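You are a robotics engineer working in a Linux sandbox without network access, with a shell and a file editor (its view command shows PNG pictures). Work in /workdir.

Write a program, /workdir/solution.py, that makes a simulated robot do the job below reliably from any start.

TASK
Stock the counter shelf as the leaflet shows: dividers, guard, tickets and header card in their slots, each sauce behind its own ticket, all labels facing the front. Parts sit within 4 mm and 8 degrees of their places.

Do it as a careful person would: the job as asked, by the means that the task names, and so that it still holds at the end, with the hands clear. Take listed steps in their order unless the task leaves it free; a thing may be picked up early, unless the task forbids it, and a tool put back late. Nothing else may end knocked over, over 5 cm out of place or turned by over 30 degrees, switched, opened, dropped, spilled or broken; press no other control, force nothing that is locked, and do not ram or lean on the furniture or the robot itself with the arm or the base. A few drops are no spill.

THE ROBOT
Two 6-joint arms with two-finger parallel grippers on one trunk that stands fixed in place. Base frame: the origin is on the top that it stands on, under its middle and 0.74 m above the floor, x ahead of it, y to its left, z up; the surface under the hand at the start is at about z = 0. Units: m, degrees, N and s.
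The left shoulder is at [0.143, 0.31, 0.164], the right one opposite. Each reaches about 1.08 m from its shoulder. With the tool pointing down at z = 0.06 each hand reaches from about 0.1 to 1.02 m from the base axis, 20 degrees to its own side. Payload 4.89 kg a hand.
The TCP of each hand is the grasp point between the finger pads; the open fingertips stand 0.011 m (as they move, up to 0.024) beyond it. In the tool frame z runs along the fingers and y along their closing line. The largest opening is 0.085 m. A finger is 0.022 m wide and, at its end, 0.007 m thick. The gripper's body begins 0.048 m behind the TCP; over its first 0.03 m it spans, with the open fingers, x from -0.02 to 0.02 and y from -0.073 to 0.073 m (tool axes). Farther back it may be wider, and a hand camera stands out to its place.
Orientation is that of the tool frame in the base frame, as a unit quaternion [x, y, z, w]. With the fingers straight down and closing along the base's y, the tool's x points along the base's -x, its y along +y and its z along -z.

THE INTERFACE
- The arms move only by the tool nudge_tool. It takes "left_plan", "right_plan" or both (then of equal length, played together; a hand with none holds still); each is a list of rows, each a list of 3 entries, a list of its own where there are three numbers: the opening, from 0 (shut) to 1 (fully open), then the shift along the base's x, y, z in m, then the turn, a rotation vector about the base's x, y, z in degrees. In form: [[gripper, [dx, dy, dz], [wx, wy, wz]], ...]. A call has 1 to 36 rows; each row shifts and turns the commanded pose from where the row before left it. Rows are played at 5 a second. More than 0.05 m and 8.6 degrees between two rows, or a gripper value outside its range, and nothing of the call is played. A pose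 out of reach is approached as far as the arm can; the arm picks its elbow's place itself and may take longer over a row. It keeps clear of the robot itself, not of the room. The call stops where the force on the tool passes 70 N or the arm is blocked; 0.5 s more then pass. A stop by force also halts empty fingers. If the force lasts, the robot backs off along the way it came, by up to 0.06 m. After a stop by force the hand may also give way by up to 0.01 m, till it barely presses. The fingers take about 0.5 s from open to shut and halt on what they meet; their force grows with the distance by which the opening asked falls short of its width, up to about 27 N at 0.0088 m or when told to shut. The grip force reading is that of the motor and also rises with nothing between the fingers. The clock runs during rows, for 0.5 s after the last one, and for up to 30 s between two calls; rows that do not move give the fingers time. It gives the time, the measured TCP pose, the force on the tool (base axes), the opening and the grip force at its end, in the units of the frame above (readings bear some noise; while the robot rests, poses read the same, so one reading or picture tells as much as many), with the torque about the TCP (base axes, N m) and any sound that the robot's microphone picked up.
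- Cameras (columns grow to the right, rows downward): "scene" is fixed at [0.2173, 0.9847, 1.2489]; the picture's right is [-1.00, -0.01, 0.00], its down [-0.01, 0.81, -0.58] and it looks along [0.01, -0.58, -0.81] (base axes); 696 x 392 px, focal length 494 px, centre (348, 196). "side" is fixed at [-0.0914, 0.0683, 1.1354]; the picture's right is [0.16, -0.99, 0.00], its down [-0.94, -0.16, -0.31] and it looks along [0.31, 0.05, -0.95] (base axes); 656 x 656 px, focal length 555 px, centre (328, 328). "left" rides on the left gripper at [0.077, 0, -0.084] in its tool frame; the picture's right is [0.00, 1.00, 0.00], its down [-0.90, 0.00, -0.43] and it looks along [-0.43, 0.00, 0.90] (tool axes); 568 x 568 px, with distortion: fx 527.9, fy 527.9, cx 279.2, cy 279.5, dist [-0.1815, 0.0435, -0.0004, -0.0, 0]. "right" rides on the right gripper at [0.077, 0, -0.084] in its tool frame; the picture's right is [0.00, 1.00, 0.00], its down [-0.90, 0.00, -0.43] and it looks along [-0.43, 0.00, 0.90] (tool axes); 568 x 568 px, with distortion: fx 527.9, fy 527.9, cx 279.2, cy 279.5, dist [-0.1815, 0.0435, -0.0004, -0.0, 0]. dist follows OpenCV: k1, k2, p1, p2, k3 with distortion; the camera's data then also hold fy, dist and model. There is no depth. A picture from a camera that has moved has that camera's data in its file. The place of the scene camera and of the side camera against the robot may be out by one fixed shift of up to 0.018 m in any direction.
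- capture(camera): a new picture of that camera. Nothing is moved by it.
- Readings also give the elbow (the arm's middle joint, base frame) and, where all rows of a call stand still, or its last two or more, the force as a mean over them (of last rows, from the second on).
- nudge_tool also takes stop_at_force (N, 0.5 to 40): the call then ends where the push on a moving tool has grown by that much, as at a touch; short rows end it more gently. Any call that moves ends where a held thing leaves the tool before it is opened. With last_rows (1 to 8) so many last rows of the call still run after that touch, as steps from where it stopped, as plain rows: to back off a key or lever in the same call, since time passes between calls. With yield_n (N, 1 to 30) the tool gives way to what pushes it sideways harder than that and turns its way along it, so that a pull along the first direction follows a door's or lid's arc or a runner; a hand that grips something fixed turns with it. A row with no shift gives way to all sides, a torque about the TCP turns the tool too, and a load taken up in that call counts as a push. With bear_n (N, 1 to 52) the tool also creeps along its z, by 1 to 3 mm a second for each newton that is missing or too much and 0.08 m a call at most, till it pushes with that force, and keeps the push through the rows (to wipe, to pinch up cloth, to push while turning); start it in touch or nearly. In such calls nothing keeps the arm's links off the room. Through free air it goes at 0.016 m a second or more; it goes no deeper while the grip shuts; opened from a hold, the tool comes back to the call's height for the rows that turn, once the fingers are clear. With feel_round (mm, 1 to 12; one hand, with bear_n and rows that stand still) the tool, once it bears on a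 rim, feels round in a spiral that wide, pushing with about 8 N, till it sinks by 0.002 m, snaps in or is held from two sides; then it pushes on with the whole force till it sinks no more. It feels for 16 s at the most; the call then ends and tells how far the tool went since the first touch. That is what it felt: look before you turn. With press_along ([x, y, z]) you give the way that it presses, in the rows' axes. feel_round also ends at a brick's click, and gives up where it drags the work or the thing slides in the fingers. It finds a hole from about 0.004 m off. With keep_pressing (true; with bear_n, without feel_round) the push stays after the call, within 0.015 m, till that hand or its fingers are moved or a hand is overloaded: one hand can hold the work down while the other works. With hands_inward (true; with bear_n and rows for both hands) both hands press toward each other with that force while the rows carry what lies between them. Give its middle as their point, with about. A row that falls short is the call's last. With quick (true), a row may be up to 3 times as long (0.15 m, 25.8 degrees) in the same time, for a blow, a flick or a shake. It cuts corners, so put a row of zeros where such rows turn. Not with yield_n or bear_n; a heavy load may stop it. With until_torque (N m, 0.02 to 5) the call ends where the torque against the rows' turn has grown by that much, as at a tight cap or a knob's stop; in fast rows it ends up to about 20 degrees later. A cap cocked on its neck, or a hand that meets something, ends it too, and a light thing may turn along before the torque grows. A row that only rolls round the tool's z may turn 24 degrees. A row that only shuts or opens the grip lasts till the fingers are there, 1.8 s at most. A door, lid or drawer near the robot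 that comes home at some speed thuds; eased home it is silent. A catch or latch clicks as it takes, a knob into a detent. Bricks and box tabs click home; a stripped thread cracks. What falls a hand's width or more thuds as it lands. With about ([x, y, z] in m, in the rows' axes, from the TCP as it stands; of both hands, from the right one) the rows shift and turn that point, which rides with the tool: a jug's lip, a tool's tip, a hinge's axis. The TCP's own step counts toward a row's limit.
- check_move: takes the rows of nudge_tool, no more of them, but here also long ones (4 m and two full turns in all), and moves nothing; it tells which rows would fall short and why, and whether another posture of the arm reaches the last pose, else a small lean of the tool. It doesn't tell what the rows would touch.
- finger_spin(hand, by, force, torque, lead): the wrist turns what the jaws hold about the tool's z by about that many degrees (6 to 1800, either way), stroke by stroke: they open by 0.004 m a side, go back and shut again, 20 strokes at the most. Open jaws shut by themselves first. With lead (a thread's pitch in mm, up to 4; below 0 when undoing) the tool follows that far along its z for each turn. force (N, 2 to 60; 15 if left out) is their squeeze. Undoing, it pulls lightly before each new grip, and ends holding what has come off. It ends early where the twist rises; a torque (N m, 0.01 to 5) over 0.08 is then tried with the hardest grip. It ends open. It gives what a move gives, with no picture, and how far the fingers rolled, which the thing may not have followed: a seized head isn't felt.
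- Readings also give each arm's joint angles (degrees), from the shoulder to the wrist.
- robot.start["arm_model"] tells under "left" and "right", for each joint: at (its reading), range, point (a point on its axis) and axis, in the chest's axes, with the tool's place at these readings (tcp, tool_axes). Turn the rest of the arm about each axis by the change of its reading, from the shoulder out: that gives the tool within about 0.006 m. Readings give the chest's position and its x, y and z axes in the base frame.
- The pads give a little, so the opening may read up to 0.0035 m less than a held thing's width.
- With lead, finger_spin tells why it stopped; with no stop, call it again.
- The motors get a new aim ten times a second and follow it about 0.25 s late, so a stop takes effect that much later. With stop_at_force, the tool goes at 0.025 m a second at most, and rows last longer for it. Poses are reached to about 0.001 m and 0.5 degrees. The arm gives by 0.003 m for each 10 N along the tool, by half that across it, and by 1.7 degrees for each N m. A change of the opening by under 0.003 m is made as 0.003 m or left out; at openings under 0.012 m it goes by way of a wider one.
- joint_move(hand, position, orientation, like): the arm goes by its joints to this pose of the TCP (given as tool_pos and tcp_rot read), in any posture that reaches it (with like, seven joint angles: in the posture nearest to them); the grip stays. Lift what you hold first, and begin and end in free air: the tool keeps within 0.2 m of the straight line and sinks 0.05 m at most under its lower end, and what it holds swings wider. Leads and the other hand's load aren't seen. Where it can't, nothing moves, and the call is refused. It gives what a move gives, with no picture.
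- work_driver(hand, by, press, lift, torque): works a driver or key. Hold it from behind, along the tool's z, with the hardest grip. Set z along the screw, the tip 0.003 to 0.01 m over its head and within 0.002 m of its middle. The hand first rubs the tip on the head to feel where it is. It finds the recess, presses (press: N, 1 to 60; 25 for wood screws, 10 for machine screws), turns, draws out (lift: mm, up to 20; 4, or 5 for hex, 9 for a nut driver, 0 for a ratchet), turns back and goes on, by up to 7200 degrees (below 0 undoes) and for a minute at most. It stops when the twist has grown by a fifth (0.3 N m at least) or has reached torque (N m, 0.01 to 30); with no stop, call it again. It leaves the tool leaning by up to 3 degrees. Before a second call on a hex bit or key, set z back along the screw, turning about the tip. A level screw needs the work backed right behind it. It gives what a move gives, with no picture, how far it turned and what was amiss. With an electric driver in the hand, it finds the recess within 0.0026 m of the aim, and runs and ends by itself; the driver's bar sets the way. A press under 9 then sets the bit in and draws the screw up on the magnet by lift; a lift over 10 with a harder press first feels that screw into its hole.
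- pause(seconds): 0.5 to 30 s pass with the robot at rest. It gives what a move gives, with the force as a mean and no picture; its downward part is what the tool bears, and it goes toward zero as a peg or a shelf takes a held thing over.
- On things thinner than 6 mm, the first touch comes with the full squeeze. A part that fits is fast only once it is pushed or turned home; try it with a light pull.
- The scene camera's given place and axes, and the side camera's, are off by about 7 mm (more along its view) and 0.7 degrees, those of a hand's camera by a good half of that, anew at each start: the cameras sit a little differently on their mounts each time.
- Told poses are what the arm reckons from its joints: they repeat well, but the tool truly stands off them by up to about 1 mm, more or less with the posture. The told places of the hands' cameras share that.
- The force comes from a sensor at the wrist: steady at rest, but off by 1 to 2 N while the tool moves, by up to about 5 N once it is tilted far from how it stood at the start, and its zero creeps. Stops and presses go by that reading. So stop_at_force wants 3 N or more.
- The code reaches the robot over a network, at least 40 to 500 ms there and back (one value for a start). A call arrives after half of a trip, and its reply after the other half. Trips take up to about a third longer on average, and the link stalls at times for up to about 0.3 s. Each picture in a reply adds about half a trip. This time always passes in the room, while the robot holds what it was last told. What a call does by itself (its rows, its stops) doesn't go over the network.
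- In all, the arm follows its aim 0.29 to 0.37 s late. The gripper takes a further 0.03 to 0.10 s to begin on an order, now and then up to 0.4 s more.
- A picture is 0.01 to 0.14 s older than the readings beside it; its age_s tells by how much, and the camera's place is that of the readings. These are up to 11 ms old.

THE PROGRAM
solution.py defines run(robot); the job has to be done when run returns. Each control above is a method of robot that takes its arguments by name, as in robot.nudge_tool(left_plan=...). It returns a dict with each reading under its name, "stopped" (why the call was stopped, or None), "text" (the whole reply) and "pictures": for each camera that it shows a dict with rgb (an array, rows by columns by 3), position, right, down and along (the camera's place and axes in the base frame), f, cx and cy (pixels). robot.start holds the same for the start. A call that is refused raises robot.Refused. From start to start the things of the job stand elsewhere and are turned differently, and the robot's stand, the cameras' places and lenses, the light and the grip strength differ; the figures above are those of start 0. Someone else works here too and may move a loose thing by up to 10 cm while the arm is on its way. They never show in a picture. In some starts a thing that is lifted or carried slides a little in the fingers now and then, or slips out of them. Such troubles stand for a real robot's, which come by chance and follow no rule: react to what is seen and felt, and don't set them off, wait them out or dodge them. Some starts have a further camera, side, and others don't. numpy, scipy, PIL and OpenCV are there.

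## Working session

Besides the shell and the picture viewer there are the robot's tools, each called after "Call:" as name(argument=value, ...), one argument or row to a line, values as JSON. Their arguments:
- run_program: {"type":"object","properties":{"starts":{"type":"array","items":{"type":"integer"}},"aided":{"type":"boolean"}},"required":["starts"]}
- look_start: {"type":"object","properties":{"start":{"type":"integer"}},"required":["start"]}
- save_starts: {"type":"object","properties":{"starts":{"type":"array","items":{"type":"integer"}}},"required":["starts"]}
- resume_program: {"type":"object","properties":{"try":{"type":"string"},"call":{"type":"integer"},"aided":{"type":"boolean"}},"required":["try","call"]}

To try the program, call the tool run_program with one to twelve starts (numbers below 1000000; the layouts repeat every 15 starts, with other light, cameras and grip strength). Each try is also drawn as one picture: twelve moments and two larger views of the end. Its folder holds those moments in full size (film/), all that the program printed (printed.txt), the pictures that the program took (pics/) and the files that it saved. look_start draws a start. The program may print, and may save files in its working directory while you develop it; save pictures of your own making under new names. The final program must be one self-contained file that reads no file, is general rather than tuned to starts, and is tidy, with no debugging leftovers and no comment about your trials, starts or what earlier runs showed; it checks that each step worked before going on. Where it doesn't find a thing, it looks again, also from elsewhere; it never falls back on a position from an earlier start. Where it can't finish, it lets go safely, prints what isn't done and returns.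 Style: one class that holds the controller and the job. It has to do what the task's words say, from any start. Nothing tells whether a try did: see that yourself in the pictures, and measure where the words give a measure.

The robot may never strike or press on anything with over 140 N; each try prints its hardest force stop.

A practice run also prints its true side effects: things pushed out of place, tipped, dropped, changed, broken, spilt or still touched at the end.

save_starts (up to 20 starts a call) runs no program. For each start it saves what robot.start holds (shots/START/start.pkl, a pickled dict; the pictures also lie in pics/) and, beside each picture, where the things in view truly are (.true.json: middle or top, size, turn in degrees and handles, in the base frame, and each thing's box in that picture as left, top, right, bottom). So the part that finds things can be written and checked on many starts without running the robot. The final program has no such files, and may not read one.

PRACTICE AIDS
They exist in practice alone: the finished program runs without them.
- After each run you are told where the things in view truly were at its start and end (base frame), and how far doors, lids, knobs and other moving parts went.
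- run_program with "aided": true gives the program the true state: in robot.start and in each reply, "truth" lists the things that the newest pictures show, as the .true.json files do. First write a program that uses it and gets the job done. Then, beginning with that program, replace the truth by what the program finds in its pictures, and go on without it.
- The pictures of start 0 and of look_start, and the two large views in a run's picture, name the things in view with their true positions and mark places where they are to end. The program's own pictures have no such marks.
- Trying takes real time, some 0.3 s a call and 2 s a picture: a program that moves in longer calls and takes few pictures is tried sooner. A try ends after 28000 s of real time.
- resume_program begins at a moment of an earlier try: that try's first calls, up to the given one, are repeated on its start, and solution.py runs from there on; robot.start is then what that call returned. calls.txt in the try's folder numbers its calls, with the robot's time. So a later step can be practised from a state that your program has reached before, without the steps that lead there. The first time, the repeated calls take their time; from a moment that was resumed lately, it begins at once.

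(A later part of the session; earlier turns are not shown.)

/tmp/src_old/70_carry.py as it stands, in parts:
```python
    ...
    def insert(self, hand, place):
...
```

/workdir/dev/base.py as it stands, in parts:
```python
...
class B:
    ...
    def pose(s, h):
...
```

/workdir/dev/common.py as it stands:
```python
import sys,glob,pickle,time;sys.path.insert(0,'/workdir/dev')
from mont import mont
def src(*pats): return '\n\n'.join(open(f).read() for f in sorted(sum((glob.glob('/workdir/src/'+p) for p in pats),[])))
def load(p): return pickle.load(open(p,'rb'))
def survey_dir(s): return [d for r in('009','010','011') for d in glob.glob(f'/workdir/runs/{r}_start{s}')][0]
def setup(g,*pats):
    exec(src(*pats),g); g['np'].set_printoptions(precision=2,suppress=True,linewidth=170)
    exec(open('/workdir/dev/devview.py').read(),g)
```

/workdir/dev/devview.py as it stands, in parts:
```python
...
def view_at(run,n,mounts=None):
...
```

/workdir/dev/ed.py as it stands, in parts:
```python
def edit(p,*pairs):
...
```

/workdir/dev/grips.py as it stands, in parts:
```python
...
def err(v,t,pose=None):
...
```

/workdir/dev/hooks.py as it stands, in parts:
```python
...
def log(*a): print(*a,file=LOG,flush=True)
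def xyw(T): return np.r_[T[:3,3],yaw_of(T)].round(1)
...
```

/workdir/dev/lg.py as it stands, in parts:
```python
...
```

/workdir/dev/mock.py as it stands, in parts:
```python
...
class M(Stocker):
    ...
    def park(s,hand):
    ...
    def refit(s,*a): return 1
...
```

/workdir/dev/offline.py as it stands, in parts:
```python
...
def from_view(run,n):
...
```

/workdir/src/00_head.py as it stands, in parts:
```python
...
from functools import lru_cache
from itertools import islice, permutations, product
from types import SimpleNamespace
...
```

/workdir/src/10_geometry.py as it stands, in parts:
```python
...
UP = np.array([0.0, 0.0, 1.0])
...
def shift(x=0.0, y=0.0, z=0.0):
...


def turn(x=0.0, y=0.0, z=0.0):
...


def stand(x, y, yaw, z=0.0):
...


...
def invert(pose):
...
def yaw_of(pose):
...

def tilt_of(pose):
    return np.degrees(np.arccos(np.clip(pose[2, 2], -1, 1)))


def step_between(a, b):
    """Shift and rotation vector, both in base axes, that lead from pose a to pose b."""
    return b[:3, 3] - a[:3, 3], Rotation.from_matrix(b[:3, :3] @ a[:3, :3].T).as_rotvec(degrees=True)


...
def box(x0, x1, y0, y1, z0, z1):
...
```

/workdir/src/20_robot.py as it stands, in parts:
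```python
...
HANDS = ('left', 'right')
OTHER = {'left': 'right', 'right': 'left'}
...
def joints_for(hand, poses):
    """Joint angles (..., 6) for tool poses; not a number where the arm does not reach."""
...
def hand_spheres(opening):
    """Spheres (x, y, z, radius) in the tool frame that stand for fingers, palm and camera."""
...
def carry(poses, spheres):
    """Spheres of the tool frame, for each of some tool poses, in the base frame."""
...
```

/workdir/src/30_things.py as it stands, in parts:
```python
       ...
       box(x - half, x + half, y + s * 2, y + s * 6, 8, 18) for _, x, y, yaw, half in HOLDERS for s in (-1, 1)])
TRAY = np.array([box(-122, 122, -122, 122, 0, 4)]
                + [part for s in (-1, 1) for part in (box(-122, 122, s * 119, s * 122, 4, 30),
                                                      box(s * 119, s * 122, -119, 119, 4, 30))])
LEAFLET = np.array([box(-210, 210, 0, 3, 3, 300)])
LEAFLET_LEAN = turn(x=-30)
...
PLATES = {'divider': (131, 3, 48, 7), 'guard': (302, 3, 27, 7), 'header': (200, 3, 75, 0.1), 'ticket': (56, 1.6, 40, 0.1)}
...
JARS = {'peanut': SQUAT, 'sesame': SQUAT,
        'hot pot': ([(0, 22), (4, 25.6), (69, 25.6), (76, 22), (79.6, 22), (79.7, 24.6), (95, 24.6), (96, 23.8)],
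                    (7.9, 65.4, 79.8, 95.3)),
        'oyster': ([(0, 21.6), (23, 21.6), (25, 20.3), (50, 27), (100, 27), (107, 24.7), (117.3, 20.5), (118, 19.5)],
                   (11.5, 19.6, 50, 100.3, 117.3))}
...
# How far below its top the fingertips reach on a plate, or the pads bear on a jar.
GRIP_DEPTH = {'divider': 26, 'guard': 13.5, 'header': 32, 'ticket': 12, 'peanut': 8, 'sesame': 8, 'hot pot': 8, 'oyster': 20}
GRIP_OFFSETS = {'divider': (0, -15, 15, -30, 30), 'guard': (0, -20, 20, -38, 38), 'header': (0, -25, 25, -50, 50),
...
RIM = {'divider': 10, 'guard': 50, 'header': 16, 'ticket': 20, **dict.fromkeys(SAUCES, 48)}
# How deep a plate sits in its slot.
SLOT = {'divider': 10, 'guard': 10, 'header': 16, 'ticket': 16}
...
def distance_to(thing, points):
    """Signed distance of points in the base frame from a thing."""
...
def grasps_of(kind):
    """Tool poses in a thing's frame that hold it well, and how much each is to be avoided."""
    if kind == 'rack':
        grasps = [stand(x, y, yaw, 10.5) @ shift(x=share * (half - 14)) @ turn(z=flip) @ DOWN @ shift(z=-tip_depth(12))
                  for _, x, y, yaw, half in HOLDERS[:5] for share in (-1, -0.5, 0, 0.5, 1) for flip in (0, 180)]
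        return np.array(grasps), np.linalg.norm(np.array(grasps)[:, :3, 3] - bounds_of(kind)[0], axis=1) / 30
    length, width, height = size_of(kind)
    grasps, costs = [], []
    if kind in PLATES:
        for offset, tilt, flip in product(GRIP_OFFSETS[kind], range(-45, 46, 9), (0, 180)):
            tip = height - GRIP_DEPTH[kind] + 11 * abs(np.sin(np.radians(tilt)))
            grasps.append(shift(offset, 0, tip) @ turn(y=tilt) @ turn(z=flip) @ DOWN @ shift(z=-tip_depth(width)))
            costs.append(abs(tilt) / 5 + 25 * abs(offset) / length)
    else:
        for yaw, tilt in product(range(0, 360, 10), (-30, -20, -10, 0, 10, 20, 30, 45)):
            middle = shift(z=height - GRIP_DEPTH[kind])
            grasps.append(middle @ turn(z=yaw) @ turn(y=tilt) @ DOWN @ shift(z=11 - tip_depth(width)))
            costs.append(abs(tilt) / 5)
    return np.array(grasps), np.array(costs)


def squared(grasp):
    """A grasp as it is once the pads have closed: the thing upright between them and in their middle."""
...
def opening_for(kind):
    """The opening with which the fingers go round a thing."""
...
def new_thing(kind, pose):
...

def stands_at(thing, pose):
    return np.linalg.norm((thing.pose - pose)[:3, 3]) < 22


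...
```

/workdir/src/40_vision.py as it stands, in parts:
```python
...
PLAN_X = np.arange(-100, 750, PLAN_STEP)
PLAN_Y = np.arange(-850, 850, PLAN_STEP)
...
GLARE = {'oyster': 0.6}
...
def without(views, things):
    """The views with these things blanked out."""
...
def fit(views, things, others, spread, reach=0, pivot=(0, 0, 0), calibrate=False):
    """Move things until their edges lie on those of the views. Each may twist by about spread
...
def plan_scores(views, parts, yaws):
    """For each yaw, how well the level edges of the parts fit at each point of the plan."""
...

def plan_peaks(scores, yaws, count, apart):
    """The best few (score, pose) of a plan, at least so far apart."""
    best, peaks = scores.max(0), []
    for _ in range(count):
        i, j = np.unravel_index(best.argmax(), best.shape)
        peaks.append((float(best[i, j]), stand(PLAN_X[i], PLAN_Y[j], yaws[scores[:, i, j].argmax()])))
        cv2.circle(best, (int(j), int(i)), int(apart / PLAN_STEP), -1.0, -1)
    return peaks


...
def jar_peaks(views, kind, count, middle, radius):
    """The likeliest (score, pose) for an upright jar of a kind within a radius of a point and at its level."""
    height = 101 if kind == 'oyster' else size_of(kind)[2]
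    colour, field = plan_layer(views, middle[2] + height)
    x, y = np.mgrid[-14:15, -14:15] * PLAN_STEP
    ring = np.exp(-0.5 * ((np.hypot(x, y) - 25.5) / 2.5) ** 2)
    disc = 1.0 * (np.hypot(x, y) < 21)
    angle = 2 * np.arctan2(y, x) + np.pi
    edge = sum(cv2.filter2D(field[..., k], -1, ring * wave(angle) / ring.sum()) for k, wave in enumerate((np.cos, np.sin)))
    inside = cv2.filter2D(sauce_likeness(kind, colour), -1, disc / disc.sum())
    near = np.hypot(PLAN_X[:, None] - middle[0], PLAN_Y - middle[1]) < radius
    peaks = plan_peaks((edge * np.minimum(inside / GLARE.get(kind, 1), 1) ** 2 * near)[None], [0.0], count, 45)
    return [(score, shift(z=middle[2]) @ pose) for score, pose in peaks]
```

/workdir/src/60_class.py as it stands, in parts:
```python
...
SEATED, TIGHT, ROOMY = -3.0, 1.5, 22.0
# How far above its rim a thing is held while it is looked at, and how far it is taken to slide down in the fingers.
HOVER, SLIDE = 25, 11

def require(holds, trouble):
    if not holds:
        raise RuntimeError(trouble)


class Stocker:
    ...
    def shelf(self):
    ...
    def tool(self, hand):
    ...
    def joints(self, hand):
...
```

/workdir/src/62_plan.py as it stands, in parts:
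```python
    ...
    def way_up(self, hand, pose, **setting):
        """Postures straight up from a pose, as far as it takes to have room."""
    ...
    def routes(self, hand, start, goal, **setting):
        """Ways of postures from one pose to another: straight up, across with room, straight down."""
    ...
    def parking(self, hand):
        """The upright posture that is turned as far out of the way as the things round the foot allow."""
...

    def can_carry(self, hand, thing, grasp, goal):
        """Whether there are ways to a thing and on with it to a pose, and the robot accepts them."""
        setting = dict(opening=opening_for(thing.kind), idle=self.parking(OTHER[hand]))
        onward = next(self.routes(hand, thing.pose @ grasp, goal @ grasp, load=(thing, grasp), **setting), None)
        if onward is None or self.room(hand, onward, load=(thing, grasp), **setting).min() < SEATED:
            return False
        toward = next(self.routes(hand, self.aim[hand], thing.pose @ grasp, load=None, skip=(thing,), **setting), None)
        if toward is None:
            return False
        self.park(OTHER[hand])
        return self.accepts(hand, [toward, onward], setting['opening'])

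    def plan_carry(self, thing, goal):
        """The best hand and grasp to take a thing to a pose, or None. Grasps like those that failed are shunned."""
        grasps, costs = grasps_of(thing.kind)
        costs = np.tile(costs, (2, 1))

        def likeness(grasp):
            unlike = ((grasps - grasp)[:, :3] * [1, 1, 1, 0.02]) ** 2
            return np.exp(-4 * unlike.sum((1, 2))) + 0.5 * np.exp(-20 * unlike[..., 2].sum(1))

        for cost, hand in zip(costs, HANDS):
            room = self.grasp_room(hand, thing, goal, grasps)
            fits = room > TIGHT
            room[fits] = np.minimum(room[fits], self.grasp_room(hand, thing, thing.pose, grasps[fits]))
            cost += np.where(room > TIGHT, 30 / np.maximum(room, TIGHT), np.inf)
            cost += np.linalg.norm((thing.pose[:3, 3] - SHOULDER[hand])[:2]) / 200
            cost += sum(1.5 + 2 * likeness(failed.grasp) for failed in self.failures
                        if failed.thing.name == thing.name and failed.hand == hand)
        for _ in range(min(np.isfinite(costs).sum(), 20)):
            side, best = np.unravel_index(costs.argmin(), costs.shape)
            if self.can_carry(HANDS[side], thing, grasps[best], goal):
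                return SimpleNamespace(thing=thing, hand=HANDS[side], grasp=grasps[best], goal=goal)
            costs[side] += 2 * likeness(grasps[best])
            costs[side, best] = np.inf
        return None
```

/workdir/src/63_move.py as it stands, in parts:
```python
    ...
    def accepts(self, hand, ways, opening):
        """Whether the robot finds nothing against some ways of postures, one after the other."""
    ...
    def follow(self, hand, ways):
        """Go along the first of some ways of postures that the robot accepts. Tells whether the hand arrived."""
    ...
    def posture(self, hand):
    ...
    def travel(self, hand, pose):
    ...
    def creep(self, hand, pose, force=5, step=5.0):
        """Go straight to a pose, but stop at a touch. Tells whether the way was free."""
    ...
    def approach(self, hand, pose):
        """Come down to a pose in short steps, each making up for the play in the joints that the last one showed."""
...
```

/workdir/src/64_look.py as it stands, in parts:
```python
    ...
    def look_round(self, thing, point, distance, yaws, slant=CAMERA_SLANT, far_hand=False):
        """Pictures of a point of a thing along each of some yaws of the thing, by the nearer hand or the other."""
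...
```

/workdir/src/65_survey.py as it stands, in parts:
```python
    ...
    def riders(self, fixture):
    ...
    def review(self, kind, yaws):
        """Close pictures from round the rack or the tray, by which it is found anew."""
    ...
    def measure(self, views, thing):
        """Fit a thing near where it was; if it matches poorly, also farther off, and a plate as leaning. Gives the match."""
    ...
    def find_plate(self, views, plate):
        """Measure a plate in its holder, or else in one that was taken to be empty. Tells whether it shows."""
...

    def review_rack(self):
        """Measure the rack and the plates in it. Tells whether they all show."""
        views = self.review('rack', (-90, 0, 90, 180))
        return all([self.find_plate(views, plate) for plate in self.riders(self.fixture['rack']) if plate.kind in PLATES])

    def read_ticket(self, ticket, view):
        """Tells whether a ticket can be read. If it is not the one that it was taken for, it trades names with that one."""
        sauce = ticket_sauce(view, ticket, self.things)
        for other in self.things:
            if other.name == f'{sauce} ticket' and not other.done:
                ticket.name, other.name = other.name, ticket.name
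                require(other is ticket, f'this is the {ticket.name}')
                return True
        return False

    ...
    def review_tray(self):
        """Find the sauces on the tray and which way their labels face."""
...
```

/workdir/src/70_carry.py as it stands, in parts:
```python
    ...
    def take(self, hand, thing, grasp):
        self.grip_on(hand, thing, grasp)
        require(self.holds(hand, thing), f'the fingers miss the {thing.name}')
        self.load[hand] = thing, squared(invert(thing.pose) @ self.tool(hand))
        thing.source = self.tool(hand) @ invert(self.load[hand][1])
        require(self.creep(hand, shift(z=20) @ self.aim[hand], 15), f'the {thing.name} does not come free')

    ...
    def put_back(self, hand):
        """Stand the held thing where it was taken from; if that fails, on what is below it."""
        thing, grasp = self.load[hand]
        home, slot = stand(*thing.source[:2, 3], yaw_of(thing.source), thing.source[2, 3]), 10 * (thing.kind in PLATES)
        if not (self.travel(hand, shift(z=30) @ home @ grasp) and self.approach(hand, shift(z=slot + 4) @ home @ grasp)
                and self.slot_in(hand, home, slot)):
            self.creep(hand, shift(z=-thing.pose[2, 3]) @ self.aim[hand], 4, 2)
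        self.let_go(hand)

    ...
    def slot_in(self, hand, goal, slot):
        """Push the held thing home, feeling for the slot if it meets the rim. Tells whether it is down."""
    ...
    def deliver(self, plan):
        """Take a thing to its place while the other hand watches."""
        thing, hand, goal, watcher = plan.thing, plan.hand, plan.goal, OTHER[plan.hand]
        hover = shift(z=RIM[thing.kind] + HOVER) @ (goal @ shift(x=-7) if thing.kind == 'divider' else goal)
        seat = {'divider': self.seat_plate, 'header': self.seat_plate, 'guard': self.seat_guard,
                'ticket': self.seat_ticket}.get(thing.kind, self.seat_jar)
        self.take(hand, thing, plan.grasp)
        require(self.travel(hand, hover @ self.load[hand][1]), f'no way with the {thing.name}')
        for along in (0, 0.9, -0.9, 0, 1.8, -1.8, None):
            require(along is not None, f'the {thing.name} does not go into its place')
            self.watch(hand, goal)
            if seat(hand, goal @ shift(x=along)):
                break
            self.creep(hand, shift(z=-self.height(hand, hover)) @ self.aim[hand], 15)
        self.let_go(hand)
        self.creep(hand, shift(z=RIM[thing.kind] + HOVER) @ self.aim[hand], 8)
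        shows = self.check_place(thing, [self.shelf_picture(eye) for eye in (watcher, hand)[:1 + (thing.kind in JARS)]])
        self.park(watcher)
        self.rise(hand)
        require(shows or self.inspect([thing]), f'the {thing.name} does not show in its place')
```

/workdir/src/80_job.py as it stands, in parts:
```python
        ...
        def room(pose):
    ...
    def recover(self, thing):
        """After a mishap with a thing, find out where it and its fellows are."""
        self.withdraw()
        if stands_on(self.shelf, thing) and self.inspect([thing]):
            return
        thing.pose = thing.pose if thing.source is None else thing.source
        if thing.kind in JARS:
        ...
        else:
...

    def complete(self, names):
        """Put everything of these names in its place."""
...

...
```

```bash
cd /workdir; python3 dev/lg.py 025 46 '> deliver peanut ticket' 22 'refit|face'; grep -n "deliver\|check" runs/025_start46/log.txt | grep -v check_place | cut -c1-250 | head -30
```

```text
> deliver peanut ticket left tilt 18 at [-8 0 55] t 578.5 call 273
 play l n26 t586 [196.3 -369.9 74.5] err [0.3 0 0.2] [-0.22 0.16 0.22] F [0.7 0.3 0.9] op 14.1 
pic 49 left t 586.1 call 276
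< measure [v49] peanut ticket = 0.92 [197.9 -377.5 8 -72.7] ~ [-1.1 -0.5 0] yaw 0.3 tilt 0/0.0 peanut butter
 play l n6 t589 [195.6 -370.3 102.5] err [0.6 -0.3 -0.2] [-0.24 0.22 0.27] F [0.8 0.2 0.3] op 14.1 {sf: 8} 
 play l n8 t592 [195.6 -370.3 62.5] err [0.6 -0.3 0.2] [-0.24 0.22 0.27] F [1.1 0.5 0.9] op 14.1 {sf: 6} 
 play l n1 t593 [195.6 -370.3 62.5] err [0.6 -0.3 0.2] [-0.24 0.22 0.27] F [1.3 0.4 1] op 1.5 
 play l n4 t595 [195.6 -370.3 82.5] err [0.7 -0.1 -0.4] [-0.24 0.22 0.27] F [0.8 0.3 -0.4] op 1.5 {sf: 15} 
!! deliver no way with the peanut ticket
> recover peanut ticket t 595.4 call 280
> withdraw t 595.4 call 280
> put_back left t 595.4 call 280
 play l n14 t597 [195.6 -370.3 55.1] err [0.7 -0.6 18.7] [-0.24 0.22 0.27] F [1.6 -0.2 0.7] op 1.5 {sf: 4} row 7 (left): touch 
 play l n1 t599 [196.3 -370.9 73.8] err [0 0 0] [0 0 0] F [1.7 -0.2 0.5] op 14.1 
 play l n36 t609 [-99 290 687.8] err [-0.2 0.4 0.3] [-0.16 0.01 -0.23] F [0.7 -0.8 0.6] op 14.1 
> review_rack t 609.0 call 285
 play r n28 t616 [307.8 -272.2 245] err [0.9 1.2 -0.5] [-0.05 0.21 -0.35] F [-0.3 0.3 0.7] op 85.2 
pic 50 right t 615.9 call 288
 play r n24 t622 [258.6 -364.8 245] err [1 1.4 -0.1] [-0.23 -0.21 -0.59] F [-0.2 -0.1 0.2] op 85.2 
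pic 51 right t 622.2 call 291
 play r n19 t628 [351.2 -414.1 245] err [0.5 1.1 -0.2] [0 0.12 -0.6] F [-0.4 0.4 0.6] op 85.2 
pic 52 right t 627.5 call 294
140:> deliver divider right tilt 0 at [-0.  0. 46.] t 164.9 call 87
180:> deliver divider right tilt 0 at [-0.  0. 46.] t 238.8 call 118
219:> deliver divider right tilt 0 at [-0.  0. 46.] t 302.2 call 147
258:> deliver header right tilt 0 at [-0.  0. 67.] t 355.4 call 174
300:> deliver guard right tilt 0 at [20.  0. 38.] t 417.2 call 204
344:  check left hand would fall short: row 18, 19, 20, 21, 22 (row 18: the arm would meet the other arm; short by 0.023 m and 2.0 degrees; another posture of the arm reaches the last pose)
345:> deliver sesame ticket left tilt 0 at [-0.  0. 52.] t 501.5 call 239
390:> deliver peanut ticket left tilt 18 at [-8.  0. 55.] t 578.5 call 273
400:!! deliver no way with the peanut ticket
437:> deliver peanut ticket left tilt 9 at [ 4.  0. 54.] t 657.5 call 304
447:!! deliver no way with the peanut ticket
482:> deliver hot pot ticket left tilt 0 at [-0.  0. 52.] t 736.4 call 334
526:> deliver oyster ticket right tilt 9 at [-4. -0. 54.] t 817.2 call 369
603:  check left hand would fall short: row 17, 18, 19, 20 (row 17: the arm would meet the other arm; short by 0.024 m and 0.0 degrees; another posture of the arm reaches the last pose)
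604:  check left hand would fall short: row 17, 18, 19, 20 (row 17: the arm would meet the other arm; short by 0.024 m and 0.0 degrees; another posture of the arm reaches the last pose)
605:  check left hand would fall short: row 17, 18, 19, 20 (row 17: the arm would meet the other arm; short by 0.024 m and 0.0 degrees; another posture of the arm reaches the last pose)
606:  check left hand would fall short: row 17, 18, 19, 20 (row 17: the arm would meet the other arm; short by 0.023 m and 0.0 degrees; another posture of the arm reaches the last pose)
607:  check left hand would fall short: row 17, 18, 19, 20 (row 17: the arm would meet the other arm; short by 0.023 m and 0.0 degrees; another posture of the arm reaches the last pose)
608:  check left hand would fall short: row 17, 18, 19, 20 (row 17: the arm would meet the other arm; short by 0.021 m and 0.0 degrees; another posture of the arm reaches the last pose)
609:  check left hand would fall short: row 17, 18, 19, 20 (row 17: the arm would meet the other arm; short by 0.024 m and 0.0 degrees; another posture of the arm reaches the last pose)
610:  check left hand would fall short: row 17, 18, 19, 20 (row 17: the arm would meet the other arm; short by 0.023 m and 0.0 degrees; another posture of the arm reaches the last pose)
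611:  check left hand would fall short: row 17, 18, 19, 20 (row 17: the arm would meet the other arm; short by 0.024 m and 0.0 degrees; another posture of the arm reaches the last pose)
612:  check left hand would fall short: row 17, 18, 19, 20 (row 17: the arm would meet the other arm; short by 0.024 m and 0.0 degrees; another posture of the arm reaches the last pose)
613:  check left hand would fall short: row 17, 18, 19, 20 (row 17: the arm would meet the other arm; short by 0.024 m and 0.0 degrees; another posture of the arm reaches the last pose)
614:  check left hand would fall short: row 17, 18, 19, 20 (row 17: the arm would meet the other arm; short by 0.026 m and 0.0 degrees; another posture of the arm reaches the last pose)
615:  check left hand would fall short: row 17, 18, 19, 20 (row 17: the arm would meet the other arm; short by 0.026 m and 0.0 degrees; another posture of the arm reaches the last pose)
616:  check left hand would fall short: row 17, 18, 19, 20 (row 17: the arm would meet the other arm; short by 0.027 m and 0.0 degrees; another posture of the arm reaches the last pose)
649:> deliver peanut ticket left tilt 0 at [-0.  0. 52.] t 1039.7 call 469
763:> deliver oyster left tilt 0 at [  0.   0. 107.] t 1171.9 call 527
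813:> deliver oyster left tilt 0 at [ -0.  -0. 107.] t 1235.1 call 556
```

```bash
cd /workdir; cat > /tmp/a.py <<'E'
import sys;sys.path.insert(0,'/workdir/dev')
from offline import *
S,v=from_view('025_start46',49)
t=min((t for t in S.things if t.kind=='ticket'),key=lambda t:np.linalg.norm(t.pose[:2,3]-[198,-377]))
T=v.tool.copy();T[:3,3]=[195.6,-370.3,62.5];g=squared(invert(t.pose)@T);goal=S.shelf.pose@S.places['peanut ticket'][0]
st=dict(opening=1.5,load=(t,g));h='left'
print(S.joints('right'),S.parking('right'))
for z in (0,20,30):
  up=S.way_up(h,shift(z=z)@T,**st);print(z,len(up),S.room(h,up,**st),S.room(h,up,high=True,**st),up[-1])
full=joints_for(h,np.array([shift(z=z)@T for z in range(0,200,12)]));print(S.room(h,full,**st),S.room(h,full,high=True,**st),S.room(h,full,opening=1.5,skip=(t,)),full[[0,5,8]])
hov=shift(z=45)@goal@g
dn=S.way_up(h,hov,**st);print(len(dn),S.room(h,dn,high=True,**st))
for z in (0,20):
  for e in (goal@g,hov):
    for op in (1.5,14):
      print(z,op,len(list(islice(S.routes(h,shift(z=z)@T,e,opening=op,load=(t,g)),3))))
E
python3 /tmp/a.py
```

```text
[ 99.9 -15.   40.1  25.2  90.2   0.3] [100. -15.  40.  25.  90.   0.]
0 3 [-0.85  1.16  1.81] [-3.85 -0.62  1.81] [ 70.37  41.39  78.87 138.4   89.12  -1.86]
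20 1 [3.09] [-0.62] [ 70.37  41.67  79.04 138.84  89.12  -1.86]
30 11 [ 0.55  0.43  3.48  9.57 18.41 29.64 37.   37.   37.   37.   37.  ] [ 0.55  0.43  3.48  4.55  4.85  5.15  5.45  5.75  7.15 19.15 31.15] [ 70.37  34.58  70.59 123.31  89.12  -1.86]
[-0.85  1.16  1.81  0.09  1.56  6.16 13.67 23.75 36.05 37.   37.   37.   37.   37.   37.   37.   37.  ] [-3.85 -0.62  1.81  0.09  1.56  4.4   4.7   5.    5.3   5.6   5.9  13.15 25.15 37.   37.   37.   37.  ] [14.37  6.65  1.81  0.09  1.56  6.16 13.67 23.75 36.05 37.   37.   37.   37.   37.   37.   37.   37.  ] [[ 70.37  43.11  79.79 141.04  89.12  -1.86]
 [ 70.37  39.04  77.11 134.29  89.12  -1.86]
 [ 70.37  37.01  74.87 130.02  89.12  -1.86]]
9 [ 4.03  4.33  4.63  4.93  5.23  5.53  5.83 10.13 22.13]
0 1.5 3
0 14 0
0 1.5 3
0 14 0
20 1.5 0
20 14 0
20 1.5 0
20 14 0
```

```bash
cd /workdir; cat > /tmp/a.py <<'E'
import sys;sys.path.insert(0,'/workdir/dev')
from offline import *
for dh in (32,42):
  GRIP_DEPTH['header']=dh
  for k in list(PLATES)+list(JARS):
    G,c=grasps_of(k);s=carry(G,hand_spheres(opening_for(k)))
    gap=(distance_to(new_thing(k,np.eye(4)),s[...,:3])-s[...,3]).min(1)
    print(k,len(G),(gap<2).sum(),gap.min().round(1),sorted({round(180-tilt_of(g)) for g in G[gap<2]}))
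E
python3 /tmp/a.py; grep -h "> deliver" runs/02[2-5]_*/log.txt | sed -E 's/> deliver ([a-z ]+) (left|right) tilt ([0-9]+).*/\1 \3/; s/^.* ticket/ticket/' | sort | uniq -c | awk '{printf "%s; ", $0}' | tr -s ' '
```

```text
divider 110 0 5.5 []
guard 110 0 5.5 []
header 110 4 -11.9 [45]
ticket 110 0 6.2 []
peanut 288 0 6.1 []
sesame 288 0 6.1 []
hot pot 288 0 5.9 []
oyster 288 0 6.0 []
divider 110 0 5.5 []
guard 110 0 5.5 []
header 110 6 -20.5 [36, 45]
ticket 110 0 6.2 []
peanut 288 0 6.1 []
sesame 288 0 6.1 []
hot pot 288 0 5.9 []
oyster 288 0 6.0 []
 114 divider 0; 1 divider 9; 36 guard 0; 1 guard 9; 36 header 0; 2 header 9; 29 hot pot 0; 33 hot pot 10; 63 oyster 0; 51 peanut 0; 9 peanut 10; 1 peanut 20; 58 sesame 0; 1 sesame 10; 1 sesame 20; 90 ticket 0; 2 ticket 18; 30 ticket 9; 
```

```bash
cd /workdir; cat dev/ed.py; cp -r src /tmp/src_025; cat > /tmp/e.py <<'E'
import sys;sys.path.insert(0,'/workdir/dev')
from ed import edit
edit('30_things.py',
 (("TRAY = np.array(","LEAFLET = "),"""TRAY = np.array([box(-125, 125, -125, 125, 0, 4)]
                + [part for s in (-1, 1) for part in (box(-125, 125, s * 122, s * 125, 4, 30),
                                                      box(s * 122, s * 125, -122, 122, 4, 30))])
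"""),
 ("'header': 32, 'ticket': 12","'header': 40, 'ticket': 12"),
 ("""            costs.append(abs(tilt) / 5)
    return np.array(grasps), np.array(costs)
""","""            costs.append(abs(tilt) / 5)
    hands = carry(np.array(grasps), hand_spheres(opening_for(kind)))
    clear = (distance_to(new_thing(kind, np.eye(4)), hands[..., :3]) > hands[..., 3] + 2).all(1)
    return np.array(grasps)[clear], np.array(costs)[clear]
"""),
 ("""def stands_at(""",'''def hover_over(kind, goal):
    """Where a thing is held, above its place, while it is looked at."""
    return shift(z=RIM[kind] + HOVER) @ goal @ shift(x=-7 * (kind == 'divider'))


def stands_at('''),
 ("# How deep a plate sits in its slot.","""# How far a thing is first lifted, how far above its rim it is looked at, and how far it may slide down in the fingers.
LIFT, HOVER, SLIDE = 20, 25, 11
# How deep a plate sits in its slot."""))
edit('60_class.py',(("# How far above its rim","\n\ndef require"),""))
edit('62_plan.py',
 (("    def can_carry(","    def plan_carry("),'''    def carry_way(self, hand, thing, grasp, goal):
        """A way of postures with a thing to above a pose; None unless the robot accepts it and one to the thing."""
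        setting = dict(opening=opening_for(thing.kind), idle=self.parking(OTHER[hand]))
        start, load = thing.pose @ grasp, (thing, grasp)
        onward = next(self.routes(hand, shift(z=LIFT) @ start, hover_over(thing.kind, goal) @ grasp, load=load, **setting), None)
        if onward is None:
            return None
        room = self.room(hand, onward, load=load, **setting)
        toward = next(self.routes(hand, self.aim[hand], start, load=None, skip=(thing,), **setting), None)
        if toward is None or room.min() < min(room[0], SEATED):
            return None
        self.park(OTHER[hand])
        ways = [toward, np.r_[onward, [joints_for(hand, goal @ grasp)]]]
        return onward if self.accepts(hand, ways, setting['opening']) else None

'''),
 ("""            if self.can_carry(HANDS[side], thing, grasps[best], goal):
                return SimpleNamespace(thing=thing, hand=HANDS[side], grasp=grasps[best], goal=goal)
""","""            way = self.carry_way(HANDS[side], thing, grasps[best], goal)
            if way is not None:
                return SimpleNamespace(thing=thing, hand=HANDS[side], grasp=grasps[best], goal=goal, way=way)
"""))
edit('70_carry.py',
 ("shift(z=20) @ self.aim[hand], 15)","shift(z=LIFT) @ self.aim[hand], 15)"),
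 (("        if not (self.travel(hand, shift(z=30) @ home","            self.creep(hand, shift(z=-thing"),"""        over = stands_at(thing, shift(z=LIFT) @ home) or self.travel(hand, shift(z=30) @ home @ grasp)
        if not (over and self.approach(hand, shift(z=slot + 4) @ home @ grasp) and self.slot_in(hand, home, slot)):
"""),
 (("        hover = shift(z=RIM","        seat = {"),"        hover = hover_over(thing.kind, goal)\n"),
 ("""        require(self.travel(hand, hover @ self.load[hand][1]), f'no way with the {thing.name}')
""","""        ways = islice(self.routes(hand, self.aim[hand], hover @ self.load[hand][1], **self.setting(hand)), 4)
        require(self.follow(hand, chain(ways, [np.r_[[self.posture(hand)], plan.way[1:]]])), f'no way with the {thing.name}')
"""))
edit('00_head.py',("import islice,","import chain, islice,"))
edit('10_geometry.py',(("def tilt_of(","def step_between"),""))
E
python3 /tmp/e.py
sed -i '1a def tilt_of(pose): return np.degrees(np.arccos(np.clip(pose[2,2],-1,1)))' dev/hooks.py
echo 'def tilt_of(pose): return np.degrees(np.arccos(np.clip(pose[2,2],-1,1)))' >> dev/devview.py
python3 dev/build.py dev/hooks.py; (python3 dev/mock.py 0 1 2 3 4 5 6 7 > /tmp/m1.txt 2>&1 & python3 dev/mock.py 8 9 10 11 12 13 14 > /tmp/m2.txt 2>&1; wait); cat /tmp/m1.txt /tmp/m2.txt | sed -E 's/\([-0-9,]*\)//g; s/I\[\[.*\]\]//'
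```

```text
def edit(p,*pairs):
    p='/workdir/'+(p if '/' in p else 'src/'+p);s=open(p).read()
    for a,b in pairs:
        if isinstance(a,tuple):
            i=s.index(a[0]);j=s.index(a[1],i) if a[1] else len(s);s=s[:i]+b+s[j:]
        else:
            assert s.count(a)==1,(p,a,s.count(a));s=s.replace(a,b)
    open(p,'w').write(s)
0: 55 L1 R4 div:r0 div:r0 div:r0 hea:r9 gua:l0 pea:r9 ses:l0 hot:r0 oys:r0 tray4 oys:l0 oys:l0 hot:r10 hot:l0 ses:l0 ses:l0 pea:l0 pea:l0  14 s cpu 1068 s
1: 55 L1 R4 div:r0 div:r0 div:r0 hea:r0 gua:r0 pea:l9 ses:l0 hot:l0 oys:r9 tray4 oys:l0 oys:l0 hot:l10 hot:l0 ses:l0 ses:l0 pea:l0 pea:l0  12 s cpu 1008 s
2: 55 L1 R4 div:r0 div:r0 div:r0 hea:l0 gua:l0 pea:r9 ses:l0 hot:r0 oys:r0 tray4 oys:l0 oys:l0 hot:r10 hot:l0 ses:l0 ses:l0 pea:l0 pea:l0  15 s cpu 1085 s
3: 55 L1 R4 div:r0 div:r0 div:r0 hea:r0 gua:l0 pea:r0 ses:r0 hot:r0 oys:r0 tray4 oys:l0 oys:l0 hot:l10 hot:l0 ses:l0 ses:l0 pea:l0 pea:l0  17 s cpu 1004 s
4: 55 L1 R4 div:r0 div:r0 div:r0 hea:r0 gua:l0 pea:l0 ses:r0 hot:r0 oys:r0 tray4 oys:l0 oys:l0 hot:l10 hot:l0 ses:l0 ses:l0 pea:l0 pea:l0  13 s cpu 1005 s
5: 55 L1 R4 div:r0 div:r0 div:r0 hea:r0 gua:r0 ses:r9 oys:l0 SLIDE[17.4 10   0 ] pea:l0 hot:l9 tray4 oys:l0 oys:l0 hot:l10 hot:l0 ses:r0 ses:l0 pea:l0 pea:l0  15 s cpu 1095 s
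6: 55 L1 R4 div:r0 div:r0 div:r0 hea:r9 gua:r0 ses:l0 hot:l0 oys:l0 SLIDE[-1.6 -0.1 -8 ] pea:l9 tray4 oys:l0 oys:l0 hot:l10 hot:l0 ses:r0 ses:l0 pea:l0 pea:l0  13 s cpu 1110 s
7: 55 L1 R4 div:r0 div:r0 div:r0 hea:r0 gua:r0 pea:l0 ses:l0 hot:l0 oys:r0 tray4 oys:l0 oys:l0 hot:l10 hot:l0 ses:r0 ses:l0 pea:l0 pea:r0  11 s cpu 1020 s
8: 55 L1 R4 div:r0 div:r0 div:r0 hea:r0 gua:r0 pea:l9 ses:l0 hot:l0 oys:r0 tray4 oys:l0 oys:l0 hot:l10 hot:l0 ses:r0 ses:l0 pea:r0 pea:l0  16 s cpu 1037 s
9: 55 L1 R4 div:r0 div:r0 div:r0 hea:r0 gua:r0 pea:l9 ses:l0 hot:l0 oys:r9 tray4 oys:l0 oys:l0 hot:l10 hot:l0 ses:r0 ses:l0 pea:l0 pea:l0  18 s cpu 1018 s
10: 55 L1 R4 div:r0 div:r0 div:r0 hea:r0 gua:r0 pea:l9 ses:l0 hot:l0 oys:r9 tray4 oys:l0 oys:l0 hot:l10 hot:l0 ses:r0 ses:l0 pea:r0 pea:l10  15 s cpu 1020 s
11: 55 L1 R4 div:r0 div:r0 div:r0 hea:r0 gua:r0 pea:l0 ses:r0 hot:r0 oys:r0 tray4 oys:l0 oys:l0 hot:l10 hot:l0 ses:r0 ses:l0 pea:l0 pea:l0  12 s cpu 1010 s
12: 55 L1 R4 div:r0 div:r0 div:r0 hea:r0 gua:r0 pea:l0 ses:r9 hot:r9 oys:r0 tray4 oys:l0 oys:l0 hot:l10 hot:l0 ses:l0 ses:l0 pea:r0 pea:l0  15 s cpu 1035 s
13: 55 L1 R4 div:r0 div:r0 div:r0 hea:r0 gua:r0 ses:l9 oys:l0 SLIDE[28  0  0.] pea:l9 hot:l0 tray4 oys:l0 oys:l0 hot:l10 hot:l0 ses:l20 ses:l0 pea:r0 pea:l10  15 s cpu 1071 s
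14: 55 L1 R4 div:r0 div:r0 div:r0 hea:r9 gua:l0 pea:l0 ses:r0 hot:l0 oys:r0 tray4 oys:l0 oys:l0 hot:l10 hot:l0 ses:l0 ses:l0 pea:l0 pea:l0  12 s cpu 1047 s
```

```bash
cd /workdir; cat > /tmp/e.py <<'E'
import sys;sys.path.insert(0,'/workdir/dev')
from ed import edit
edit('30_things.py',("# How deep a plate sits in its slot.","""# The heights on which a plate may come to stand: counter, rack, its ribs, the shelf's floor, its combs.
LEVELS = (0, 8, 18, 50, 60)
# How deep a plate sits in its slot."""))
edit('65_survey.py',
 (("    def review_rack(","    def read_ticket("),'''    def find_astray(self, plate, last):
        """Seek a plate that stands upright in no holder, near the pose in which it was last. Tells whether it shows."""
        known, fits = plate.pose, []
        plate.pose = stand(*last[:2, 3], yaw_of(last))
        views = self.look_round(plate, 40 * UP, 380, (-135, -45, 45, 135))
        bare = without(views, [other for other in self.things if other.kind in PLATES and other is not plate])
        yaws = yaw_of(last) + np.arange(-60, 61, 2)
        for level in LEVELS:
            scores = plan_scores(bare, [(plate.kind, shift(z=level))], yaws) * plan_disc(last[:3, 3], 150)
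            for _, pose in plan_peaks(scores, yaws, 3, 20):
                plate.pose = pose @ shift(z=level)
                self.refit(views, plate, [10, 2, 0.3, 1, 0, 1.5], 25)
                fits.append((self.measure(views, plate), plate.pose))
        match, pose = max(fits, key=lambda one: one[0])
        plate.pose = pose if match > 0.6 else known
        return match > 0.6

    def review_rack(self):
        """Measure the rack and the plates in it. Gives those that don't show."""
        views = self.review('rack', (-90, 0, 90, 180))
        return [plate for plate in self.riders(self.fixture['rack']) if plate.kind in PLATES and not self.find_plate(views, plate)]

'''))
edit('40_vision.py',
 ("def plan_peaks(",'''def plan_disc(middle, radius):
    return np.hypot(PLAN_X[:, None] - middle[0], PLAN_Y - middle[1]) < radius


def plan_peaks('''),
 (("    near = np.hypot(PLAN_X[:, None]","    return [(score, shift"),"""    scores = edge * np.minimum(inside / GLARE.get(kind, 1), 1) ** 2 * plan_disc(middle, radius)
    peaks = plan_peaks(scores[None], [0.0], count, 45)
"""))
E
python3 /tmp/e.py; cat > /tmp/a.py <<'E'
import sys,re;sys.path.insert(0,'/workdir/dev')
from offline import *
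from grips import err
def trial(run,ns,kind,idx,last=None,drop=False):
    S,v=from_view(run,ns[-1]+1);V=[view_at(run,n) for n in ns];S.look_round=lambda *a:V
    p=[t for t in S.things if t.kind==kind][idx];p0=p.pose
    out=[];m=S.measure
    def meas(v,t):
        r=m(v,t);out.append((round(r,2),xyw(t.pose)));return r
    S.measure=meas;t0=time.time()
    ok=S.find_astray(p,last if last is not None else shift(40,-30,0)@p0@turn(z=20))
    out.sort(key=lambda o:-o[0])
    print(run,kind,ok,'err',err(V[-1],p).round(1),'was',xyw(p0),out[:3],round(time.time()-t0),flush=True)
trial('025_start37',[43,44,45,46],'header',0,stand(421,-368,122,190))
for run in ('025_start37','025_start41','025_start46'):
    L=open(f'/workdir/runs/{run}/log.txt').read();ns=list(map(int,re.findall(r'pic (\d+)',L.split('> review_rack')[1].split('< review_rack')[0])[:4]))
    for k,i in (('divider',1),('guard',0),('header',0),('ticket',0),('ticket',3)): trial(run,ns,k,i)
# absent
for k,l in (('divider',stand(380,-430,-14)),('divider',stand(380,-300,40))): trial('025_start37',[43,44,45,46],k,0,l)
E
python3 /tmp/a.py 2>&1 | sed 's/array//g; s/np.float64//g; s/  */ /g'
```

```text
025_start37 header True err [-0.3 0.6 -0.7] was [ 334. -514.8 8.1 -14.5] [(np.float32(0.85), ([ 412.7, -392.4, 18.8, 105.7])), (np.float32(0.84), ([ 412.7, -392.4, 18.8, 105.7])), (np.float32(0.49), ([ 418.2, -411.5, 18.3, 105.7]))] 10
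025_start37 divider True err [-0.3 -0.1 0.3] was [ 403.8 -425. 8.2 -14.2] [(np.float32(0.86), ([ 403.7, -425. , 8.3, -14.2])), (np.float32(0.62), ([ 404.1, -424.5, 0.1, -14.1])), (np.float32(0.62), ([ 403.5, -424.8, 17.9, -14.3]))] 11
025_start37 guard True err [-0.5 -0.5 -0.3] was [ 323.4 -556.4 8.1 -14.3] [(np.float32(0.88), ([ 323.4, -556.4, 8.2, -14.2])), (np.float32(0.64), ([ 321.3, -558.4, -0. , -14.3])), (np.float32(0.64), ([ 327.5, -559.9, -0.1, -14.3]))] 9
025_start37 header True err [-0.1 -0.9 -0.1] was [ 334.6 -512.8 8.3 -14.2] [(np.float32(0.82), ([ 334.7, -512.8, 8.4, -14.2])), (np.float32(0.77), ([ 334.6, -512.8, 8.3, -14.2])), (np.float32(0.62), ([ 335. , -511.7, 0.1, -14.2]))] 10
025_start37 ticket True err [ 0.7 -0.1 -0.2] was [ 218.9 -421.7 7.9 -104.2] [(np.float32(0.83), ([ 218.9, -421.6, 7.8, -104.1])), (np.float32(0.61), ([ 218.2, -421.6, 0.1, -104.2])), (np.float32(0.51), ([ 220.1, -421.2, 18.1, -104.2]))] 9
025_start37 ticket True err [-134.9 87.3 9.6] was [ 298. -361.1 8. -104.2] [(np.float32(0.94), ([ 423.8, -258.8, 18. , -108.1])), (np.float32(0.91), ([ 418.9, -257.6, -0. , -97.2])), (np.float32(0.88), ([ 421.1, -258.4, 8. , -102.6]))] 9
025_start41 divider True err [0. 1. 0.3] was [ 395. -263. 8.2 -0.5] [(np.float32(0.86), ([ 395. , -263. , 8.3, -0.5])), (np.float32(0.56), ([ 395.6, -268.1, 18.4, -0.5])), (np.float32(0.53), ([ 418.5, -254.5, 8.3, -0.5]))] 13
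025_start41 guard True err [-0.2 1.2 -0.3] was [ 348.8 -409.8 8.1 -0.6] [(np.float32(0.91), ([ 348.8, -409.7, 8.2, -0.6])), (np.float32(0.78), ([ 330.2, -409.6, 8.2, -0.6])), (np.float32(0.63), ([ 367.5, -409.9, 8.2, -0.6]))] 10
025_start41 header True err [0. 1.2 0.1] was [ 349. -364.6 8.4 -0.5] [(np.float32(0.86), ([ 349.1, -364.7, 8.6, -0.5])), (np.float32(0.85), ([ 349.2, -364.9, 8.5, -0.5])), (np.float32(0.67), ([ 348.7, -364.8, -0.2, -0.6]))] 11
025_start41 ticket True err [-1.5 0.5 0.4] was [ 216.6 -303.5 8.3 -90.5] [(np.float32(0.83), ([ 216.5, -303.5, 8.5, -90.4])), (np.float32(0.59), ([ 214.6, -303.7, 0. , -90.3])), (np.float32(0.48), ([ 214.9, -303.6, 18. , -90.4]))] 9
025_start41 ticket True err [-2. 0.4 0.7] was [ 277.5 -225.9 8.4 -90.6] [(np.float32(0.86), ([ 277.5, -226. , 8.7, -90.5])), (np.float32(0.59), ([ 277. , -248.4, 8.5, -90.6])), (np.float32(0.54), ([ 278.4, -226. , 0. , -91.3]))] 9
025_start46 divider True err [ 0.8 -1.5 0.1] was [ 358.2 -283.1 8. 17.3] [(np.float32(0.9), ([ 358.2, -283.1, 8.1, 17.3])), (np.float32(0.9), ([ 358.2, -283.1, 8.1, 17.3])), (np.float32(0.7), ([ 358.4, -283.8, 0.2, 17.4]))] 10
025_start46 guard True err [-0.5 -1.1 -0.6] was [ 358.8 -437.2 7.9 17.4] [(np.float32(0.9), ([ 358.9, -437.2, 7.9, 17.4])), (np.float32(0.67), ([ 338.5, -443.6, 8. , 17.4])), (np.float32(0.64), ([ 355.5, -440.9, -0.2, 17.4]))] 9
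025_start46 header True err [ 0. -1.3 -0.4] was [ 345.4 -394.2 8.1 17.4] [(np.float32(0.87), ([ 345.4, -394.2, 8.1, 17.4])), (np.float32(0.64), ([ 347.1, -394.5, 0.1, 17.4])), (np.float32(0.62), ([ 345.5, -393.8, 18.1, 17.4]))] 10
025_start46 ticket True err [ 1.2 0.2 -0.1] was [ 198.5 -377.1 8. -72.6] [(np.float32(0.82), ([ 198.5, -377.1, 7.9, -72.6])), (np.float32(0.47), ([ 196.9, -377.6, 0. , -78.6])), (np.float32(0.4), ([ 349.6, -422. , 50. , 9.4]))] 10
025_start46 ticket True err [1.2 0.2 0.2] was [ 234.5 -284. 8.1 -72.7] [(np.float32(0.88), ([ 234.5, -284.1, 8.2, -72.7])), (np.float32(0.53), ([ 233.9, -284.6, 0.1, -72.5])), (np.float32(0.51), ([ 235.4, -283.8, 18. , -73.2]))] 8
025_start37 divider False err [-1.6 -0.3 0.7] was [337.3 -54.4 50.7 0.2] [(np.float32(0.49), ([ 403.4, -359.4, 18.3, -74.6])), (np.float32(0.46), ([ 421.6, -425.6, 49.7, -74.3])), (np.float32(0.43), ([ 408.4, -377. , 18.2, -74.5]))] 11
025_start37 divider False err [-1.6 -0.3 0.7] was [337.3 -54.4 50.7 0.2] [(np.float32(0.48), ([ 402.9, -358.2, 49.9, 105.3])), (np.float32(0.43), ([ 410.4, -385.4, 50.3, 105.6])), (np.float32(0.4), ([ 418.3, -413.6, 50.2, 105.7]))] 11
```

```bash
cd /workdir; cat > /tmp/e.py <<'E'
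import sys;sys.path.insert(0,'/workdir/dev')
from ed import edit
edit('65_survey.py',
 ("""                self.refit(views, plate, [10, 2, 0.3, 1, 0, 1.5], 25)
                fits.append((self.measure(views, plate), plate.pose))
""","""                for spread, reach in (([10, 2, 0.3, 1, 0, 1.5], 25), ([1.5, 1.5, 0.3, 1, 0, 1], 8)):
                    (count, match), = fit(views, [plate], self.things, spread, reach)
                fits.append((match * min(count / 150, 1), plate.pose))
"""))
edit('80_job.py',
 (("        thing.pose = thing.pose if thing.source is None","    def complete("),'''        last, thing.pose = thing.pose, thing.pose if thing.source is None else thing.source
        if thing.kind in JARS:
            self.review_tray()
            return
        for plate in self.review_rack():
            found = self.find_astray(plate, last if plate is thing else plate.pose) or plate not in self.review_rack()
            require(found, f'cannot find the {plate.name}')

'''))
E
python3 /tmp/e.py; sed -i 's/^    out=\[\];m=S.measure/    out=[];m=_fit/; s/^    def meas(v,t):/    def meas(v,t,o,s,r):/; s/r=m(v,t);out.append((round(r,2),xyw(t.pose)));return r/x=m(v,t,o,s,r);r==8 and out.append((round(float(x[0][1]),2),x[0][0],xyw(t[0].pose)));return x/; s/S.measure=meas/offline.fit=meas/; s/^from grips import err/from grips import err;import offline;_fit=fit/' /tmp/a.py; python3 /tmp/a.py 2>&1 | sed 's/array//g; s/np.float64//g; s/  */ /g'
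```

```text
025_start37 header True err [-0.3 0.6 -0.7] was [ 334. -514.8 8.1 -14.5] [(0.89, 495, ([ 412.7, -392.4, 18.8, 105.7])), (0.89, 495, ([ 412.7, -392.4, 18.8, 105.7])), (0.58, 581, ([ 418.2, -411.6, 18.3, 105.7]))] 8
025_start37 divider True err [-0.3 -0.1 0.3] was [ 403.8 -425. 8.2 -14.2] [(0.86, 541, ([ 403.7, -425. , 8.3, -14.2])), (0.64, 460, ([ 404.1, -424.5, 0.1, -14.1])), (0.63, 604, ([ 403.5, -424.8, 17.9, -14.3]))] 9
025_start37 guard True err [-0.5 -0.5 -0.3] was [ 323.4 -556.4 8.1 -14.3] [(0.88, 446, ([ 323.4, -556.4, 8.2, -14.3])), (0.64, 377, ([ 321.3, -558.4, -0. , -14.3])), (0.64, 401, ([ 327.5, -559.9, -0.1, -14.3]))] 9
025_start37 header True err [-0.1 -0.9 -0.1] was [ 334.6 -512.8 8.3 -14.2] [(0.82, 541, ([ 334.7, -512.8, 8.4, -14.2])), (0.63, 459, ([ 335. , -511.7, 0.1, -14.2])), (0.62, 592, ([ 334.6, -512.9, 17.9, -14.3]))] 9
025_start37 ticket True err [ 0.6 -0.1 -0.2] was [ 218.9 -421.7 7.9 -104.2] [(0.84, 351, ([ 218.9, -421.6, 7.8, -104.1])), (0.62, 319, ([ 218.3, -421.6, 0.1, -104.2])), (0.53, 423, ([ 220.1, -421.2, 18.1, -104.2]))] 7
025_start37 ticket True err [ 1.4 -0.8 0.1] was [ 298. -361.1 8. -104.2] [(0.9, 61, ([ 418.9, -257.6, -0. , -97.2])), (0.86, 413, ([ 298. , -361.2, 8.1, -104.2])), (0.64, 339, ([ 297.9, -361.3, 0.1, -104.2]))] 6
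025_start41 divider True err [0. 1. 0.3] was [ 395. -263. 8.2 -0.5] [(0.86, 542, ([ 395. , -263. , 8.3, -0.5])), (0.57, 602, ([ 395.6, -268.1, 18.4, -0.5])), (0.5, 461, ([ 394.9, -261.4, -0.1, -0.4]))] 10
025_start41 guard True err [-0.2 1.2 -0.3] was [ 348.8 -409.8 8.1 -0.6] [(0.9, 385, ([ 348.8, -409.7, 8.2, -0.6])), (0.78, 308, ([ 330.2, -409.6, 8.2, -0.6])), (0.63, 389, ([ 367.5, -409.9, 8.2, -0.6]))] 8
025_start41 header True err [0. 1.2 0.1] was [ 349. -364.6 8.4 -0.5] [(0.86, 534, ([ 349.1, -364.7, 8.6, -0.5])), (0.85, 535, ([ 349.2, -364.9, 8.5, -0.5])), (0.67, 459, ([ 348.6, -364.8, -0.2, -0.6]))] 8
025_start41 ticket True err [-1.5 0.5 0.4] was [ 216.6 -303.5 8.3 -90.5] [(0.78, 314, ([ 216.5, -303.5, 8.5, -90.4])), (0.59, 326, ([ 214.6, -303.7, 0. , -90.3])), (0.47, 288, ([ 221.4, -408.8, -0.1, -9.9]))] 7
025_start41 ticket True err [-2. 0.4 0.7] was [ 277.5 -225.9 8.4 -90.6] [(0.86, 410, ([ 277.5, -226. , 8.7, -90.5])), (0.6, 360, ([ 277. , -248.4, 8.5, -90.6])), (0.51, 339, ([ 276.9, -226.3, -0.1, -91.7]))] 8
025_start46 divider True err [ 0.8 -1.5 0.1] was [ 358.2 -283.1 8. 17.3] [(0.9, 538, ([ 358.2, -283.1, 8.1, 17.3])), (0.9, 538, ([ 358.2, -283.1, 8.1, 17.3])), (0.7, 460, ([ 358.4, -283.8, 0.2, 17.4]))] 10
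025_start46 guard True err [-0.5 -1.1 -0.6] was [ 358.8 -437.2 7.9 17.4] [(0.9, 466, ([ 358.9, -437.2, 7.9, 17.4])), (0.67, 375, ([ 338.5, -443.6, 8. , 17.4])), (0.64, 410, ([ 355.5, -440.9, -0.2, 17.4]))] 9
025_start46 header True err [ 0. -1.3 -0.4] was [ 345.4 -394.2 8.1 17.4] [(0.88, 558, ([ 345.4, -394.2, 8.1, 17.4])), (0.64, 459, ([ 347.2, -394.6, 0.1, 17.4])), (0.63, 592, ([ 345.5, -393.8, 18.1, 17.4]))] 7
025_start46 ticket True err [ 1.2 0.2 -0.1] was [ 198.5 -377.1 8. -72.6] [(0.81, 376, ([ 198.5, -377.1, 7.9, -72.6])), (0.46, 326, ([ 196.9, -377.5, 0. , -78.7])), (0.41, 469, ([ 349.6, -422. , 50. , 9.4]))] 7
025_start46 ticket True err [1.2 0.2 0.2] was [ 234.5 -284. 8.1 -72.7] [(0.88, 412, ([ 234.5, -284.1, 8.2, -72.7])), (0.51, 339, ([ 235.2, -284. , 0.1, -70.7])), (0.46, 484, ([ 233.4, -284. , 18. , -74.1]))] 7
025_start37 divider False err [-1.6 -0.3 0.7] was [337.3 -54.4 50.7 0.2] [(0.49, 534, ([ 403.4, -359.4, 18.2, -74.5])), (0.46, 618, ([ 421.6, -425.6, 49.7, -74.3])), (0.43, 605, ([ 408.5, -377.4, 18.2, -74.5]))] 10
025_start37 divider False err [-1.6 -0.3 0.7] was [337.3 -54.4 50.7 0.2] [(0.48, 474, ([ 402.9, -358.4, 49.9, 105.4])), (0.43, 601, ([ 410.4, -385.3, 50.3, 105.6])), (0.4, 618, ([ 418.2, -413.5, 50.2, 105.7]))] 9
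```

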